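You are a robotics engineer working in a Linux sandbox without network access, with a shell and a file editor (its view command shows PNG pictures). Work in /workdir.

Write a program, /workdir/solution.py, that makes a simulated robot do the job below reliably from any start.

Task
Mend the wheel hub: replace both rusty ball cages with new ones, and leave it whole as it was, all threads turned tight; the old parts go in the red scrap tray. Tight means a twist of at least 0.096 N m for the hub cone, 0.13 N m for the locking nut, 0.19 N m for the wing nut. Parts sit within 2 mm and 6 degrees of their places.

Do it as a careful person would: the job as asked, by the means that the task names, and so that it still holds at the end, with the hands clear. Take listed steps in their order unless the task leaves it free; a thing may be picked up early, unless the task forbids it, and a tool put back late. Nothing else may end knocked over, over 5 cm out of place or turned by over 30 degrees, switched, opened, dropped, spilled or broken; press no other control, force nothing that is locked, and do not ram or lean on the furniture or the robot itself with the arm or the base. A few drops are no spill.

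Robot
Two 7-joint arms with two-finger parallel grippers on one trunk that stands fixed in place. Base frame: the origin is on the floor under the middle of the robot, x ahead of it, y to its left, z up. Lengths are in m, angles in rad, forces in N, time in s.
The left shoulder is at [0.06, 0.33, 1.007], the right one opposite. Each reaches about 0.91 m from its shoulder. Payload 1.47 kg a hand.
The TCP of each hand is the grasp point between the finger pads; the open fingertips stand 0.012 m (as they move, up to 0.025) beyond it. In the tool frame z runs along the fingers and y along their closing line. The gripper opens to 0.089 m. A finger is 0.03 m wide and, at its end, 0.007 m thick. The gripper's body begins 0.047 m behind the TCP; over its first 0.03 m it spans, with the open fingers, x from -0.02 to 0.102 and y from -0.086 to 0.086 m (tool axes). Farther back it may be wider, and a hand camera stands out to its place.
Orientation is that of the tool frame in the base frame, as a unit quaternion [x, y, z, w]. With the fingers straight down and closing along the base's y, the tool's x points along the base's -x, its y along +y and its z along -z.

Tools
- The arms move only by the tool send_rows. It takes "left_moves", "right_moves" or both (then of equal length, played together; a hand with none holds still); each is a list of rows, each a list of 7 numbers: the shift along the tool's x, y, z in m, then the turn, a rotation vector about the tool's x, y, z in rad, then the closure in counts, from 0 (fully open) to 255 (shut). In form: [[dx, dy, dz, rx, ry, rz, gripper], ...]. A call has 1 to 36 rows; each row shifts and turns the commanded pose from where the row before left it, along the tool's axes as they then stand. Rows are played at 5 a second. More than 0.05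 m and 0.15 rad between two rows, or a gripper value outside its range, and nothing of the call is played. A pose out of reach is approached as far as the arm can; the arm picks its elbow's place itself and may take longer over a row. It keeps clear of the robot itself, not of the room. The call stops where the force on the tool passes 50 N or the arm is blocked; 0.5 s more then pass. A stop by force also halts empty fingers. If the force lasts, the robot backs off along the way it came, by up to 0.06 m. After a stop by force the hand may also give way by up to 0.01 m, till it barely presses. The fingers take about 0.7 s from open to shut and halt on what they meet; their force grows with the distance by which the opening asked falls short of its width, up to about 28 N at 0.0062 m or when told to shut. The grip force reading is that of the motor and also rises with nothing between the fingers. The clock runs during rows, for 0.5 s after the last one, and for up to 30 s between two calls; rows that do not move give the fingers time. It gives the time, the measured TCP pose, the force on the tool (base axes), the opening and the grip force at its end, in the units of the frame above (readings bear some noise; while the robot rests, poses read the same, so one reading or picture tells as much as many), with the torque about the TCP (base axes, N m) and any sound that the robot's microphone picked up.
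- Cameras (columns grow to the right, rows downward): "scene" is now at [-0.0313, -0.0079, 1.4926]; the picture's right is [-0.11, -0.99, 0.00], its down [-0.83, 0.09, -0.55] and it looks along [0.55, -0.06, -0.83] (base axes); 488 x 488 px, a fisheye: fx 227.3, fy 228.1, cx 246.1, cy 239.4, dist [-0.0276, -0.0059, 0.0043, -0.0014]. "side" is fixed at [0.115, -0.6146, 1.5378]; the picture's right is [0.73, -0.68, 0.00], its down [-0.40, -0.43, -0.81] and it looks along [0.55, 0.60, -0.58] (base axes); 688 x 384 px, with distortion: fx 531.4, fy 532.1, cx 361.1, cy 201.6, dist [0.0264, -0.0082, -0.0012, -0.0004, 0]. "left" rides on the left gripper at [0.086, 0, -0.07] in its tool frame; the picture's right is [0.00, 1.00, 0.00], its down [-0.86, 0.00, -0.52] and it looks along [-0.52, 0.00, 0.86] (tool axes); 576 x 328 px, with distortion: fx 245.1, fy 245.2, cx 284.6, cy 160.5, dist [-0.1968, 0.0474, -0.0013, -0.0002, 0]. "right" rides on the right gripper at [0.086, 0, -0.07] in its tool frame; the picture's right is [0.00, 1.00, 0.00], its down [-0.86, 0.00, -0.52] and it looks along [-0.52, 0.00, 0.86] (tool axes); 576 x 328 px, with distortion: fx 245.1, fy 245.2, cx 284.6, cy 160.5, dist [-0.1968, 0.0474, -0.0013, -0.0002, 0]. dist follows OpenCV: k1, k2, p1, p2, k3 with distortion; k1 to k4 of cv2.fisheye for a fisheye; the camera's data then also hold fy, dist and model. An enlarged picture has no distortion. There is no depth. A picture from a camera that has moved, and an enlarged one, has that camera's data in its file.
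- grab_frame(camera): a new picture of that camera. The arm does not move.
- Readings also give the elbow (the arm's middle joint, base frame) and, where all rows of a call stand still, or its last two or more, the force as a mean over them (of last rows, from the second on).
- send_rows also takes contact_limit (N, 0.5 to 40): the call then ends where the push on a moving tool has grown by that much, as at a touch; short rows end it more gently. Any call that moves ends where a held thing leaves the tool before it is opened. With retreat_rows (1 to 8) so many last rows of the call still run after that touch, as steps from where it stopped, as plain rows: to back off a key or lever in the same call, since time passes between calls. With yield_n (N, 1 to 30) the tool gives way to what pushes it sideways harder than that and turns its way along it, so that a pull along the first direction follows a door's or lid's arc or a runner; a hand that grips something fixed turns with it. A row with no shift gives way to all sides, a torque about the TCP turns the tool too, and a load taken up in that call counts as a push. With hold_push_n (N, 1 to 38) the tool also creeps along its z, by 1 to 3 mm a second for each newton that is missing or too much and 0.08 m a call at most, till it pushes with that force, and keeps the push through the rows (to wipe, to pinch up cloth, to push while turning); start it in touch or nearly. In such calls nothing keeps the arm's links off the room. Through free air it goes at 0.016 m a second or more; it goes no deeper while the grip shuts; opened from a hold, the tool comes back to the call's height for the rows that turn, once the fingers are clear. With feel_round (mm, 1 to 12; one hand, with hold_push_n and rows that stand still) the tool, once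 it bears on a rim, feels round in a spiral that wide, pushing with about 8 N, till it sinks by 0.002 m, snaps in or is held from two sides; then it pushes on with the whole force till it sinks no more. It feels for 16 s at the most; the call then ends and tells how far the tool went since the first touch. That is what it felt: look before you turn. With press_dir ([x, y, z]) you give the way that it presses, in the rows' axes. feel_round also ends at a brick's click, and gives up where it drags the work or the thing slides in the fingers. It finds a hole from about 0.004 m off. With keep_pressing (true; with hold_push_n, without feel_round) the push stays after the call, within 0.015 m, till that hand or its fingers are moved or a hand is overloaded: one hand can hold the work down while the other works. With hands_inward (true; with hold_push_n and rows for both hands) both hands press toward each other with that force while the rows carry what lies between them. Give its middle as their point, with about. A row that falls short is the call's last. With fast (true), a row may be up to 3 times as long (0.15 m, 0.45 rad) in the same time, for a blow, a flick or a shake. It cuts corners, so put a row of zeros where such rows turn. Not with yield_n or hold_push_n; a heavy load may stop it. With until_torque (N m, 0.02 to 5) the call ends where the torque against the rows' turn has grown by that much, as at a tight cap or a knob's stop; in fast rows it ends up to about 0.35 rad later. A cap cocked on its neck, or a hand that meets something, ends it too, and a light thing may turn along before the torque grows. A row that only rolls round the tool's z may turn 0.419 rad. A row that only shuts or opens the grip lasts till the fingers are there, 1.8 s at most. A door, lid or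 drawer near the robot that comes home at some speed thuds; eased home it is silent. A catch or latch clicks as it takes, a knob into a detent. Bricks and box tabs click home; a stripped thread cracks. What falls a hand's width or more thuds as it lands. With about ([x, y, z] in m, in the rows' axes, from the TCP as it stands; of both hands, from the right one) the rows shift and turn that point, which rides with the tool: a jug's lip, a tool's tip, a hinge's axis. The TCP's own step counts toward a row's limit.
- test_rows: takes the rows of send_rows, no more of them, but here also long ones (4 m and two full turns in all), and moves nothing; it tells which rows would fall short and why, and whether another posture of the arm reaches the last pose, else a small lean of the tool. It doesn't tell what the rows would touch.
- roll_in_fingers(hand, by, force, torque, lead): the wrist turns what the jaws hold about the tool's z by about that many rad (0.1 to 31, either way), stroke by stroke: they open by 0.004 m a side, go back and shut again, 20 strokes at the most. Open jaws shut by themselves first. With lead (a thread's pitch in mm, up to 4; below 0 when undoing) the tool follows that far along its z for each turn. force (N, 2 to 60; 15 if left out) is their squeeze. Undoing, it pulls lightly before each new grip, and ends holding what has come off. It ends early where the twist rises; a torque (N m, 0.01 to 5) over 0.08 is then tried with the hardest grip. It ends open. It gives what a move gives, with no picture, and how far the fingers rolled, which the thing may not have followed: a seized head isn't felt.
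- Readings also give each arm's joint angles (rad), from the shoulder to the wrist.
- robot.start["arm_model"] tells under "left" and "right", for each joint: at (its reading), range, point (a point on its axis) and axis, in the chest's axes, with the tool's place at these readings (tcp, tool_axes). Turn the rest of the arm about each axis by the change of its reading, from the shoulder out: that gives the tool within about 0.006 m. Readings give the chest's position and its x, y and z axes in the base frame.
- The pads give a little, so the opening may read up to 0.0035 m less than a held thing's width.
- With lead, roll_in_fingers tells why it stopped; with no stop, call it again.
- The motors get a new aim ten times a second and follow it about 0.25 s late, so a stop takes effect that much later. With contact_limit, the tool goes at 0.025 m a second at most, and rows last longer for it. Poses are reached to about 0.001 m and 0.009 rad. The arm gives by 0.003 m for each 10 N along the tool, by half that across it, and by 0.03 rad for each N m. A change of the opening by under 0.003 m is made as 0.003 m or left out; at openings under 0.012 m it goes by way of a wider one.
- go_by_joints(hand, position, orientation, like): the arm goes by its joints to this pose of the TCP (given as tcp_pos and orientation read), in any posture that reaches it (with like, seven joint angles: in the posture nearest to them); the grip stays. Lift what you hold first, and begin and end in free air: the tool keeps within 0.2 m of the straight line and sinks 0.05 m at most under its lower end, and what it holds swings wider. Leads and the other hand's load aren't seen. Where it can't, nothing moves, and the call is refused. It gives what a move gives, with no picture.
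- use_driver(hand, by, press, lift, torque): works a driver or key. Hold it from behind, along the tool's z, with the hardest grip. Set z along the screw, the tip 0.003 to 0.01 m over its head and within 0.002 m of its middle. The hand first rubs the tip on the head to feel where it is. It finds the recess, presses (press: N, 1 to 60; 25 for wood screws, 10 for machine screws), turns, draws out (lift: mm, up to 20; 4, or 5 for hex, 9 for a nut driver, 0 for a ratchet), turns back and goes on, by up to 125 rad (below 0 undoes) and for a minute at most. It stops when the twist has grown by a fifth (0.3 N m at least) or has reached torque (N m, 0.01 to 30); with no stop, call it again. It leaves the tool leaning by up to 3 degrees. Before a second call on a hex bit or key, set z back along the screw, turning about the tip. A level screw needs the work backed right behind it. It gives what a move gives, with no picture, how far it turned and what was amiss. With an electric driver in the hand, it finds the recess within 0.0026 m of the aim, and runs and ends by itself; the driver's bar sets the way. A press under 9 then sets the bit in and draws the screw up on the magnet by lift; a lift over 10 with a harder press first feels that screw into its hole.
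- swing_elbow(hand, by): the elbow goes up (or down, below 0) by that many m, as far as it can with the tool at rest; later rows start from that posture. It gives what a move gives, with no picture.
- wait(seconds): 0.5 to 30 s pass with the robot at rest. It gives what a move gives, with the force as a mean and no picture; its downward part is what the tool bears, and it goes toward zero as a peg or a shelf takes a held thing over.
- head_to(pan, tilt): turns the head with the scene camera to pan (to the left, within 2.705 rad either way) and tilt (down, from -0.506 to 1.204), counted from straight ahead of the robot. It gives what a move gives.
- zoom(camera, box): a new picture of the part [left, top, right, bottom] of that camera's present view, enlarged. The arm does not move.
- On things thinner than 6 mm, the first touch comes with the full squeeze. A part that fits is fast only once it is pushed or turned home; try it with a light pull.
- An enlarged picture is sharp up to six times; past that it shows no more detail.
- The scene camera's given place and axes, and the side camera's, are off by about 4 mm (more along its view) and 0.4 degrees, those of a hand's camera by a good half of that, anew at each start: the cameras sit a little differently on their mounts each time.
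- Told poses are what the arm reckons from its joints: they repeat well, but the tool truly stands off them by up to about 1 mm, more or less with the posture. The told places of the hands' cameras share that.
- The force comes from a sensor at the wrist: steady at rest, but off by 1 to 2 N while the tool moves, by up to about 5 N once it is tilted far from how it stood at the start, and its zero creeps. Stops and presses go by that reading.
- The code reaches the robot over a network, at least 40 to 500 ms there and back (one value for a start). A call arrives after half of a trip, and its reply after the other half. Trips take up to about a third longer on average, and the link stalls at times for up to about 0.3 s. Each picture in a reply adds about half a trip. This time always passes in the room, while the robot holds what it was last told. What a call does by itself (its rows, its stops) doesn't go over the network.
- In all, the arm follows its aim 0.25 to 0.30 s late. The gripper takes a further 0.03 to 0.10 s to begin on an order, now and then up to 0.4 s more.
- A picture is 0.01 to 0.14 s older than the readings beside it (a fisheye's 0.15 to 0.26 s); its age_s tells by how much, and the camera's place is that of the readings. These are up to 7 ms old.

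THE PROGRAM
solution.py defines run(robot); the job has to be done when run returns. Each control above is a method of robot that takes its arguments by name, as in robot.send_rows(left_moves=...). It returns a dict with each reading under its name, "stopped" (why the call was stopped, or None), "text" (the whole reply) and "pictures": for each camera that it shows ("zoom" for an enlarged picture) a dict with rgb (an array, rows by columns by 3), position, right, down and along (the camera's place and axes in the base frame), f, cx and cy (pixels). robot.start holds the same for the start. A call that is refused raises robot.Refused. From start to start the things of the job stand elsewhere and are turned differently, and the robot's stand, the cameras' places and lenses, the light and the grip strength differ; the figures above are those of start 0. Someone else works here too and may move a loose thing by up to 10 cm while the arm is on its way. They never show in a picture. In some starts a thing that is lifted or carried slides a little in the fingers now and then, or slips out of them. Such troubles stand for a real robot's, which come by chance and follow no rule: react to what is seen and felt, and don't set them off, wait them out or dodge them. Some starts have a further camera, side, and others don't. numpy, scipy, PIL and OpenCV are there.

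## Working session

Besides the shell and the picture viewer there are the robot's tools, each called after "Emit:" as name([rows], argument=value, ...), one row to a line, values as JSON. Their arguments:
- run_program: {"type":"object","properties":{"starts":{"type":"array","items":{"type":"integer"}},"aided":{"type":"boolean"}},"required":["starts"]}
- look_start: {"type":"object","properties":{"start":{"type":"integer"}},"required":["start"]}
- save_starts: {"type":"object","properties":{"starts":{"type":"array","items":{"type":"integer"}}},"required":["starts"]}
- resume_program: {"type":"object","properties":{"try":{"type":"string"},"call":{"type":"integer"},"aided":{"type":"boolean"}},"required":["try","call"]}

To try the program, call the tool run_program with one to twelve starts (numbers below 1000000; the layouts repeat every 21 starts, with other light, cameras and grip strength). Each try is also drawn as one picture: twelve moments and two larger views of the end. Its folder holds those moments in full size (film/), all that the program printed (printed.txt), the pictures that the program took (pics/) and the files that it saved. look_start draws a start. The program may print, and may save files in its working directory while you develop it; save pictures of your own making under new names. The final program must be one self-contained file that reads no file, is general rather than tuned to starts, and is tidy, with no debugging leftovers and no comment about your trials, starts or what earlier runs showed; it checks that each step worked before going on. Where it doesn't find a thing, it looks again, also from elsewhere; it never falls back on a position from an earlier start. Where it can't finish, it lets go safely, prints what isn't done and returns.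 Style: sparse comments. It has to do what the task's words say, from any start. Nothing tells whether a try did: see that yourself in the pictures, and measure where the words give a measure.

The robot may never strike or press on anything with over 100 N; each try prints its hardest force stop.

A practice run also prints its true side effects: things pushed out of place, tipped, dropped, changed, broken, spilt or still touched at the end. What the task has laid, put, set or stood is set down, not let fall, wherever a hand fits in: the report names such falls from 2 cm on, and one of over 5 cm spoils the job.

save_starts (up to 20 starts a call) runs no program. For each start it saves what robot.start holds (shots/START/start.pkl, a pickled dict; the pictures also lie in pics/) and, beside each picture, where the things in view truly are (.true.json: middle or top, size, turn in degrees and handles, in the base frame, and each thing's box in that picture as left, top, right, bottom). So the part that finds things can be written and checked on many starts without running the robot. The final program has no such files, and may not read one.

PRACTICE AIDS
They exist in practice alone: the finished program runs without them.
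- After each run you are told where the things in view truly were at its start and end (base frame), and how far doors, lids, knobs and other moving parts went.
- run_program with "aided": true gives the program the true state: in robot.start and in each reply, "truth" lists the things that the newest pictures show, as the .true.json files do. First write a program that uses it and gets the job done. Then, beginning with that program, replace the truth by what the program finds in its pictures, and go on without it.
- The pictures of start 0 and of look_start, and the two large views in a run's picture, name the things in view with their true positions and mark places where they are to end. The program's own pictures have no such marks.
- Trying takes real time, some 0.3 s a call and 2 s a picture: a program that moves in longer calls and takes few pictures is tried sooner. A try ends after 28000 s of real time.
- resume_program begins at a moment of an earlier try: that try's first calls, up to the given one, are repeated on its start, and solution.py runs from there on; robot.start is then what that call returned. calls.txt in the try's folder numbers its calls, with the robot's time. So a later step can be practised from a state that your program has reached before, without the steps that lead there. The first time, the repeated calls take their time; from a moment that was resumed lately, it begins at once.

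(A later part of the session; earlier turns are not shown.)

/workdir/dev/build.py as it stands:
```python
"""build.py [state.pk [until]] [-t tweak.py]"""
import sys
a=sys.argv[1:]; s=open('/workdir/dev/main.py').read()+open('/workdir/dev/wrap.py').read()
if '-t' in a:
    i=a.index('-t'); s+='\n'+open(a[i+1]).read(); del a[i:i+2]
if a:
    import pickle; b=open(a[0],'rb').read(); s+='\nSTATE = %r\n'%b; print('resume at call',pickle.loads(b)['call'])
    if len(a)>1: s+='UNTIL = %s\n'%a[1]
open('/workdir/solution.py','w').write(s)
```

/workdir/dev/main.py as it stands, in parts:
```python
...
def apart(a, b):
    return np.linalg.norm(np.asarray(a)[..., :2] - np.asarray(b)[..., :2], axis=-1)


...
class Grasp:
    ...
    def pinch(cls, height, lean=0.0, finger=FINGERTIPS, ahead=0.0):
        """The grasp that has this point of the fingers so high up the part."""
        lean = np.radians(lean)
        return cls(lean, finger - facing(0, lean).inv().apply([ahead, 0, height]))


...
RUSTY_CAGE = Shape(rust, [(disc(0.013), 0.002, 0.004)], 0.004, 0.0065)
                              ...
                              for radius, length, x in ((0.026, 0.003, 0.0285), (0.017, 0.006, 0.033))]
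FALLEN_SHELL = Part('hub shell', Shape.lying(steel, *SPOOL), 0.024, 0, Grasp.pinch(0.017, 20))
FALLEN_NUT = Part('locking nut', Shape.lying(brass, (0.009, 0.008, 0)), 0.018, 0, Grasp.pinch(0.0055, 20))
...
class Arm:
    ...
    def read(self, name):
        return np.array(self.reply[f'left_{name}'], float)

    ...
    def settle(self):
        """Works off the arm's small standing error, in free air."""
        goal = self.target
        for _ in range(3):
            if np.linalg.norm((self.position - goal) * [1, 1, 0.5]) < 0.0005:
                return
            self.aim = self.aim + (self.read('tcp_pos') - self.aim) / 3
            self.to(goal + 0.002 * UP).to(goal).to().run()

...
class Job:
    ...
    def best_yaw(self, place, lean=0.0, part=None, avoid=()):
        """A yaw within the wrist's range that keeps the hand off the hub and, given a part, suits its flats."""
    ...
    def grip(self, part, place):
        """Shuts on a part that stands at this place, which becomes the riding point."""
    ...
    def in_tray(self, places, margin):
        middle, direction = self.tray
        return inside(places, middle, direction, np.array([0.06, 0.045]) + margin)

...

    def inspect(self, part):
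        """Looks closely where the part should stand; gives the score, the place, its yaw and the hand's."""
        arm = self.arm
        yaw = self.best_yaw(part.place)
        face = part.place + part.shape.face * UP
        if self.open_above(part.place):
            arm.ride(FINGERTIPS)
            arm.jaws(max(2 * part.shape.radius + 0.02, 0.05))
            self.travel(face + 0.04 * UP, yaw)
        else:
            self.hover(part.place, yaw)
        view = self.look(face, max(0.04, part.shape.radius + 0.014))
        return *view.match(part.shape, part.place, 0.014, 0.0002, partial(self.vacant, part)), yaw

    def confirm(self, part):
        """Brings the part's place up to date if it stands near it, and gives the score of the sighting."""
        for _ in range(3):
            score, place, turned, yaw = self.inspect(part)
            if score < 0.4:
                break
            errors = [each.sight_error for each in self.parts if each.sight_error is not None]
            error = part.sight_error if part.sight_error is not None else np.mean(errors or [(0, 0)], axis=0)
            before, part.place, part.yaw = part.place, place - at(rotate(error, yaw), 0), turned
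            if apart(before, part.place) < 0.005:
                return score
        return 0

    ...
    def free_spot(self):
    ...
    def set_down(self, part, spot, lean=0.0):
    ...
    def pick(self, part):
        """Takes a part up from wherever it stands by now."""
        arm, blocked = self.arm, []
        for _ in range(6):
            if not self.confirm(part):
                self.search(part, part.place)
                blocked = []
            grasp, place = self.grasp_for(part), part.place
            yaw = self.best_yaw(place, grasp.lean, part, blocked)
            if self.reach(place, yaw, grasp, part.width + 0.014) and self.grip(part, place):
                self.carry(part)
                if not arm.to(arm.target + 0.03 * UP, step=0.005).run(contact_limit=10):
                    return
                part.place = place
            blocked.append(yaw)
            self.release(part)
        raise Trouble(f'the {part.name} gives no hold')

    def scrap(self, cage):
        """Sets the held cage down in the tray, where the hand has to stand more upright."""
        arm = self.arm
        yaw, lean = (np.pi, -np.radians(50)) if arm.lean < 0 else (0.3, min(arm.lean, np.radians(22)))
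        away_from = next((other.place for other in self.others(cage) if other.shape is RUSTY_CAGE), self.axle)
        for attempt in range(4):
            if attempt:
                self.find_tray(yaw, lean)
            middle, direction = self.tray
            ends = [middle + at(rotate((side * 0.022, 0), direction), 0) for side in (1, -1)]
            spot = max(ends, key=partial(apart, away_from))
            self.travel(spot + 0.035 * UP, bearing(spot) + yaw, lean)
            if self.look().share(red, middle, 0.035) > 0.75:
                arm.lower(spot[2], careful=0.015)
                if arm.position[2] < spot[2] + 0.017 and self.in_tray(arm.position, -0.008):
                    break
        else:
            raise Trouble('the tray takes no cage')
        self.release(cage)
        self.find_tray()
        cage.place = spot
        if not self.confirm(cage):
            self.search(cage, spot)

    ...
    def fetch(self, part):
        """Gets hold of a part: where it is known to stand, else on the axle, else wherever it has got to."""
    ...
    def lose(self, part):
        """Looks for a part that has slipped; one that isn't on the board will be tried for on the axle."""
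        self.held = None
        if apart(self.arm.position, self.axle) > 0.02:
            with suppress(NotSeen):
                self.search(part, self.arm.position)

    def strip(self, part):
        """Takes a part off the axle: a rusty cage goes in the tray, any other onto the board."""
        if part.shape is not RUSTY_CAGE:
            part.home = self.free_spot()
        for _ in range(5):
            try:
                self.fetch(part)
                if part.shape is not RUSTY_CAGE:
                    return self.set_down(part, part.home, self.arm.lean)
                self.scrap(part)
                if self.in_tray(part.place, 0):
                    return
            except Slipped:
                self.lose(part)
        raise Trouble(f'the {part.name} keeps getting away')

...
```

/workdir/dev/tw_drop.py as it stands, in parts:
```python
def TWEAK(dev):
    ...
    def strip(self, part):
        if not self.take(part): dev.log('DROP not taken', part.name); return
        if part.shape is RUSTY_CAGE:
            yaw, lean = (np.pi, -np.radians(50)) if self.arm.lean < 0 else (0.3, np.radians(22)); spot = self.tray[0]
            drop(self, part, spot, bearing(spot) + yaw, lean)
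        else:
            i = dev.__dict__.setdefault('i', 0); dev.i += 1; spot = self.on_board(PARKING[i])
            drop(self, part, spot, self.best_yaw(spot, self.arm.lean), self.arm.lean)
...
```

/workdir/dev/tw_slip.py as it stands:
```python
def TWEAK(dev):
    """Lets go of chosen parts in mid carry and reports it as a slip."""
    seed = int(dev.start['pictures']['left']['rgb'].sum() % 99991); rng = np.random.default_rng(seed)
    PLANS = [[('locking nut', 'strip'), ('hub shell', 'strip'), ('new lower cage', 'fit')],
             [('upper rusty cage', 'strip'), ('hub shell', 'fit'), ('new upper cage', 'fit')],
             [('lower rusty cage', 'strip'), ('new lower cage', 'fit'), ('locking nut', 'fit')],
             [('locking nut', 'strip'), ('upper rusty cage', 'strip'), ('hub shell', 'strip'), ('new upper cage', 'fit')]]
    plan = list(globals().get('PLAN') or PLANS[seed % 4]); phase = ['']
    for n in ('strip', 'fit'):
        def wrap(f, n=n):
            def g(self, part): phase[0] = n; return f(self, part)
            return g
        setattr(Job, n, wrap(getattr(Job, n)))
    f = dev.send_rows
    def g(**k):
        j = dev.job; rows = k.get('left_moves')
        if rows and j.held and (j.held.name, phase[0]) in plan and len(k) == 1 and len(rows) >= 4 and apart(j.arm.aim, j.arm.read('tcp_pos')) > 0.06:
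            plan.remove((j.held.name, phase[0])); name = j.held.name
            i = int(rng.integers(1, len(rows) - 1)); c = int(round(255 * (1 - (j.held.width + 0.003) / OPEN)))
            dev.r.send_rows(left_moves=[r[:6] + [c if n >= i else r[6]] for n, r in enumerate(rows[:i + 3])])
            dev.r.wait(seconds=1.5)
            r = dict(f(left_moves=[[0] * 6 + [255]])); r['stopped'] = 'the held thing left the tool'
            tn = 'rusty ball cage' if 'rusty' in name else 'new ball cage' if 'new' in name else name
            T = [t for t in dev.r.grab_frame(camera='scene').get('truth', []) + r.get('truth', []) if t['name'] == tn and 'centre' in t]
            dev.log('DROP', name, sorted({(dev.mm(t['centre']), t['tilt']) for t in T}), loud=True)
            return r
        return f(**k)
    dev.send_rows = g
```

View /tmp/v/m.png

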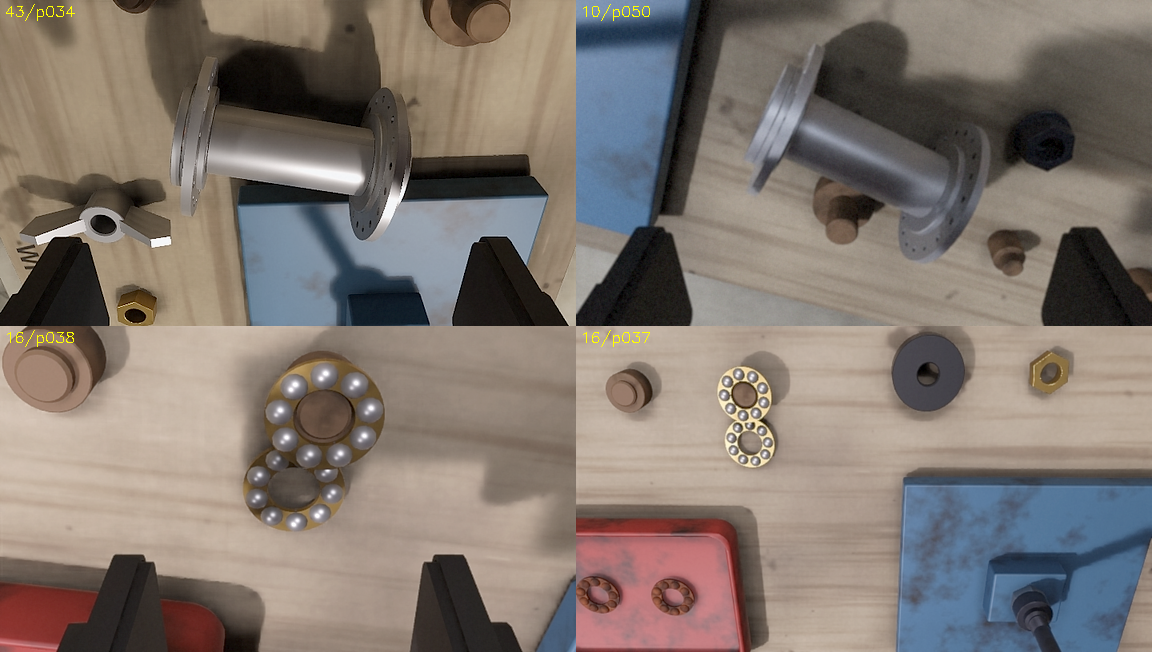

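```bash
cd /workdir && sed -n 333,346p runs/032_start10/log.txt | sed -E 's/ Tz .* ez [0-9.]+//' | cut -c1-120; python - <<'E'
import re
p='/workdir/dev/main.py'; s=open(p).read()
def sub(a,b):
    global s
    assert s.count(a)==1,a
    s=s.replace(a,b)
sub("(0.3, min(arm.lean, np.radians(22)))","(0.3, np.radians(22))")
sub('''        """Sets the held cage down in the tray, where the hand has to stand more upright."""''','''        """Sets the held cage down in the tray, at a lean that clears its rim."""''')
sub('''        if part.shape is not RUSTY_CAGE:
            part.home = self.free_spot()
        for _ in range(5):
            try:
                self.fetch(part)
                if part.shape is not RUSTY_CAGE:
                    return self.set_down(part, part.home, self.arm.lean)
                self.scrap(part)
                if self.in_tray(part.place, 0):
                    return
            except Slipped:
                self.lose(part)
''','''        rusty = part.shape is RUSTY_CAGE
        part.home = None if rusty else self.free_spot()
        for _ in range(5):
            try:
                self.fetch(part)
                if not rusty:
                    return self.set_down(part, part.home, self.arm.lean)
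                self.scrap(part)
            except Slipped:
                self.lose(part)
            if rusty and part.place is not None and self.in_tray(part.place, 0):
                return
''')
sub('''    def inspect(self, part):''','''    def inspect(self, part, avoid=()):''')
sub('''        yaw = self.best_yaw(part.place)
        face =''','''        yaw = self.best_yaw(part.place, avoid=avoid)
        face =''')
sub('''        for _ in range(3):
            score, place, turned, yaw = self.inspect(part)
            if score < 0.4:
                break
''','''        poor = []
        for _ in range(4):
            score, place, turned, yaw = self.inspect(part, poor)
            if score < 0.25:
                break
''')
sub('''            if apart(before, part.place) < 0.005:
                return score
''','''            if score < 0.4:
                poor += [yaw - 0.5, yaw, yaw + 0.5]
            elif apart(before, part.place) < 0.005:
                return score
''')
sub('''        for _ in range(6):
            if not self.confirm(part):''','''        for spare in (0.014, 0.014, 0.04, 0.04, 0.009, 0.025):
            if not self.confirm(part):''')
sub("grasp, part.width + 0.014) and self.grip(part, place):","grasp, part.width + spare) and self.grip(part, place):")
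sub("0.024, 0, Grasp.pinch(0.017, 20))","0.024, 0, Grasp.pinch(0.021, 20))")
open(p,'w').write(s)
E
cat dev/wrap.py | head -80
```

```text
 387 > scrap upper rusty cage
 389      . 4  [12.3 -252.3 39.9] yaw 2.51 w25.9 F [-0.7, -0.3, 0.1] 
 389    picture 23 left
 389    share red 0.997
 394      . 20 contact=3 [12.1 -252.3 5.5] yaw 2.51 w25.9 F [-0.4, -0.2, 1.5] 
 395      . 3  [11.7 -251.6 43.6] yaw 2.51 w38.9 F [0.1, 0.0, -0.3] 
 395 > find_tray 
 401      . 22  [-92.2 -172.4 204.4] yaw -0.11 w88.3 F [-0.5, -0.3, 0.3] 
 401    picture 24 left
 401 < find_tray   
 401 > confirm upper rusty cage
 403      . 5  [-104.7 -189.1 205.6] yaw 0.16 w88.3 F [-0.5, 0.0, 0.1] 
 403    picture 25 zoom
 403    match 0.92 [11.7 -249.5 4.0] yaw 0.0


# ---- development wrapper ----
import pickle as _pk, time as _time, traceback as _tb
_real_run = run
class _Dev:
    SAVE = True
    def __init__(s, robot):
        s.r = robot; s.Refused = robot.Refused; s.start = robot.start; s.f = open('log.txt', 'w'); s.n = 0; s.t = 0; s.job = None
        s.dy = (9, -9); s.q7 = (9, -9); s.truth = {}; s.seen = {}; s.rel = None; s.relname = None; s.events = []; s.calls = 0; s.last = robot.start
    def log(s, *a, loud=False):
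        l = '%4.0f ' % s.t + ' '.join(map(str, a)); s.f.write(l + '\n'); s.f.flush()
        if loud and '  . ' not in l and 'SLIPPED' not in l: s.events.append(l[:110])
    def ref(s):
        j = s.job
        return np.zeros(3) if j is None or j.axle is None else at(j.axle, j.board)
    def mm(s, p): return '[%s]' % ' '.join('%.1f' % v for v in (np.array(p) - s.ref()[:len(p)]) * 1000)
    def note(s, r):
        s.t = r.get('time', s.t); s.calls += 1
        T = [t for t in r.get('truth', []) if 'centre' in t]
        j = s.job
        if j is None or 'left_tcp_pos' not in r: return
        held = j.held.name if j.held else None
        tn = None if not held else 'rusty ball cage' if 'rusty' in held else 'new ball cage' if 'new' in held else held
        tcp = np.array(r['left_tcp_pos']); R = Rot.from_quat(r['left_orientation']); wp = tcp + R.apply(j.arm.point)
        for t in T:
            c = np.array(t['centre'])
            if t['name'] in ('red scrap tray', 'axle jig', 'hub shell', 'wing nut', 'locking nut', 'dust shield', 'hub cone') and t['name'] != tn:
                o = s.seen.get(t['name'])
                if o is not None and apart(c, o) > (0.0015 if 'jig' in t['name'] else 0.005): s.log('** MOVED', t['name'], s.mm(o), s.mm(c), t['yaw'], t['tilt'], 'hand', s.mm(wp), loud=True)
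                s.seen[t['name']] = c
        if held != s.relname: s.rel, s.relname = None, held
        if held:
            s.seen.pop(tn, None)
            c = [t for t in T if t['name'] == tn]
            if c:
                t = min(c, key=lambda t: np.linalg.norm(np.array(t['centre']) - wp)); d = np.array(t['centre']) - wp
                rel = R.inv().apply(d)
                if np.linalg.norm(d) < 0.045:
                    if s.rel is None: s.rel = rel; s.log('   in hand', held, (d * 1000).round(1), 'tilt', t['tilt'])
                    elif abs(R.apply(rel - s.rel)[2]) > 0.0016 or np.linalg.norm(rel - s.rel) > 0.0035:
                        s.log('** SLIDE', held, ((rel - s.rel) * 1000).round(1), 'tilt', t['tilt'], 'w', r['left_gripper_width'], 'at', s.mm(wp), loud=True); s.rel = rel
        s.T = T
    def send_rows(s, **k):
        r = s.r.send_rows(**k); s.note(r)
        if 'left_moves' in k and s.job:
            wp = np.array(r['left_tcp_pos']) + Rot.from_quat(r['left_orientation']).apply(s.job.arm.point)
            dy = s.job.arm.yaw - (bearing(r['left_tcp_pos']) + r['left_joint angles'][6] + np.pi)
            if len(k['left_moves']) < 36 and not r['stopped']: s.dy = (min(s.dy[0], dy), max(s.dy[1], dy)); s.q7 = (min(s.q7[0], r['left_joint angles'][6]), max(s.q7[1], r['left_joint angles'][6]))
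            snd = [l for l in r['text'].split('\n') if any(w in l for w in ('crack', 'thud', 'click', 'first touch', 'out of reach'))and not l.startswith('truth')]
            s.log('     .', len(k['left_moves']), ' '.join('%s=%s' % (a[:7], b) for a, b in k.items() if a not in ('left_moves', 'press_dir')), s.mm(wp), 'yaw %.2f' % s.job.arm.yaw, 'w%.1f' % (r['left_gripper_width'] * 1000), 'F', r['left_ft_force'], 'Tz', r['left_wrist_torque'][2], 'q', np.round(r['left_joint angles'], 1), 'ez %.2f' % r['left_elbow'][2], (r['stopped'] or '')[:70], *snd, loud=any('first touch' not in l for l in snd) or k.get('feel_round') == 6)
        return r
    def go_by_joints(s, **k):
        r = s.r.go_by_joints(**k); s.note(r); s.log('   by joints', r['left_tcp_pos'], r['left_joint angles'], r['left_elbow'], r['stopped'], loud=s.t > 30); return r
    def keep(s, r, cam):
        s.t = r.get('time', s.t); a = s.job.arm; s.calls += 1
        pic = dict(r['pictures'][cam], tcp=a.read('tcp_pos'), quat=a.rotation.as_quat(), truth=r.get('truth'), width=a.width, wood=s.job.wood, axle=s.job.axle, board=s.job.board)
        s.T = [t for t in r.get('truth', []) if 'centre' in t]
        if s.SAVE: _pk.dump(pic, open('p%03d.pkl' % s.n, 'wb'))
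        s.log('   picture', s.n, cam); s.n += 1
        return r
    def zoom(s, **k): return s.keep(s.r.zoom(**k), 'zoom')
    def grab_frame(s, **k): return s.keep(s.r.grab_frame(**k), k['camera'])
    def __getattr__(s, n): return getattr(s.r, n)
def _trace(cls, name, dev, loud=False):
    f = getattr(cls, name)
    def g(self, *a, **k):
        tag = name + ' ' + ' '.join(x.name for x in a if isinstance(x, Part))
        dev.log('>', tag, loud=loud and dev.t > 60)
        try: out = f(self, *a, **k)
        except Slipped: dev.log('** SLIPPED in', tag, dev.mm(dev.job.arm.position), loud=name in ('take', 'pick', 'scrap', 'slide_on', 'set_down')); raise
        extra = ''
        for x in a:
            if isinstance(x, Part):
                tn = 'rusty ball cage' if 'rusty' in x.name else 'new ball cage' if 'new' in x.name else x.name
                extra = 'place %s undone %.2f err %s true %s' % (None if x.place is None else dev.mm(x.place), x.undone, None if x.sight_error is None else (x.sight_error * 1000).round(1), [(dev.mm(t['centre']), t['yaw'], t['tilt']) for t in getattr(dev, 'T', []) if t['name'] == tn])
        dev.log('<', tag, '' if out is None or isinstance(out, (View, Grasp, tuple)) else out, extra, loud=out is False and name in ('slide_on', 'take', 'reach', 'grip'))
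        if name == 'tighten': dev.turns.append('%.2f' % a[0].undone)
        return out
    setattr(cls, name, g)
```

```bash
cd /workdir && python - <<'E'
p='/workdir/dev/tw_slip.py'; s=open(p).read()
a=s.index("    PLANS = "); b=s.index("    for n in")
s=s[:a]+'''    A = [('wing nut', 'strip'), ('locking nut', 'strip'), ('dust shield', 'strip'), ('hub cone', 'strip'), ('upper rusty cage', 'strip'), ('hub shell', 'strip'), ('lower rusty cage', 'strip')]
    B = [('new lower cage', 'fit'), ('hub shell', 'fit'), ('new upper cage', 'fit'), ('hub cone', 'fit'), ('dust shield', 'fit'), ('locking nut', 'fit'), ('wing nut', 'fit')]
    plan = list(globals().get('PLAN') or [A[int(rng.integers(7))], B[int(rng.integers(7))]]); phase = ['']
'''+s[b:]
open(p,'w').write(s)
E
python dev/build.py -t dev/tw_slip.py && python -c "import ast;ast.parse(open('/workdir/solution.py').read())"
```

```text
(no output)
```

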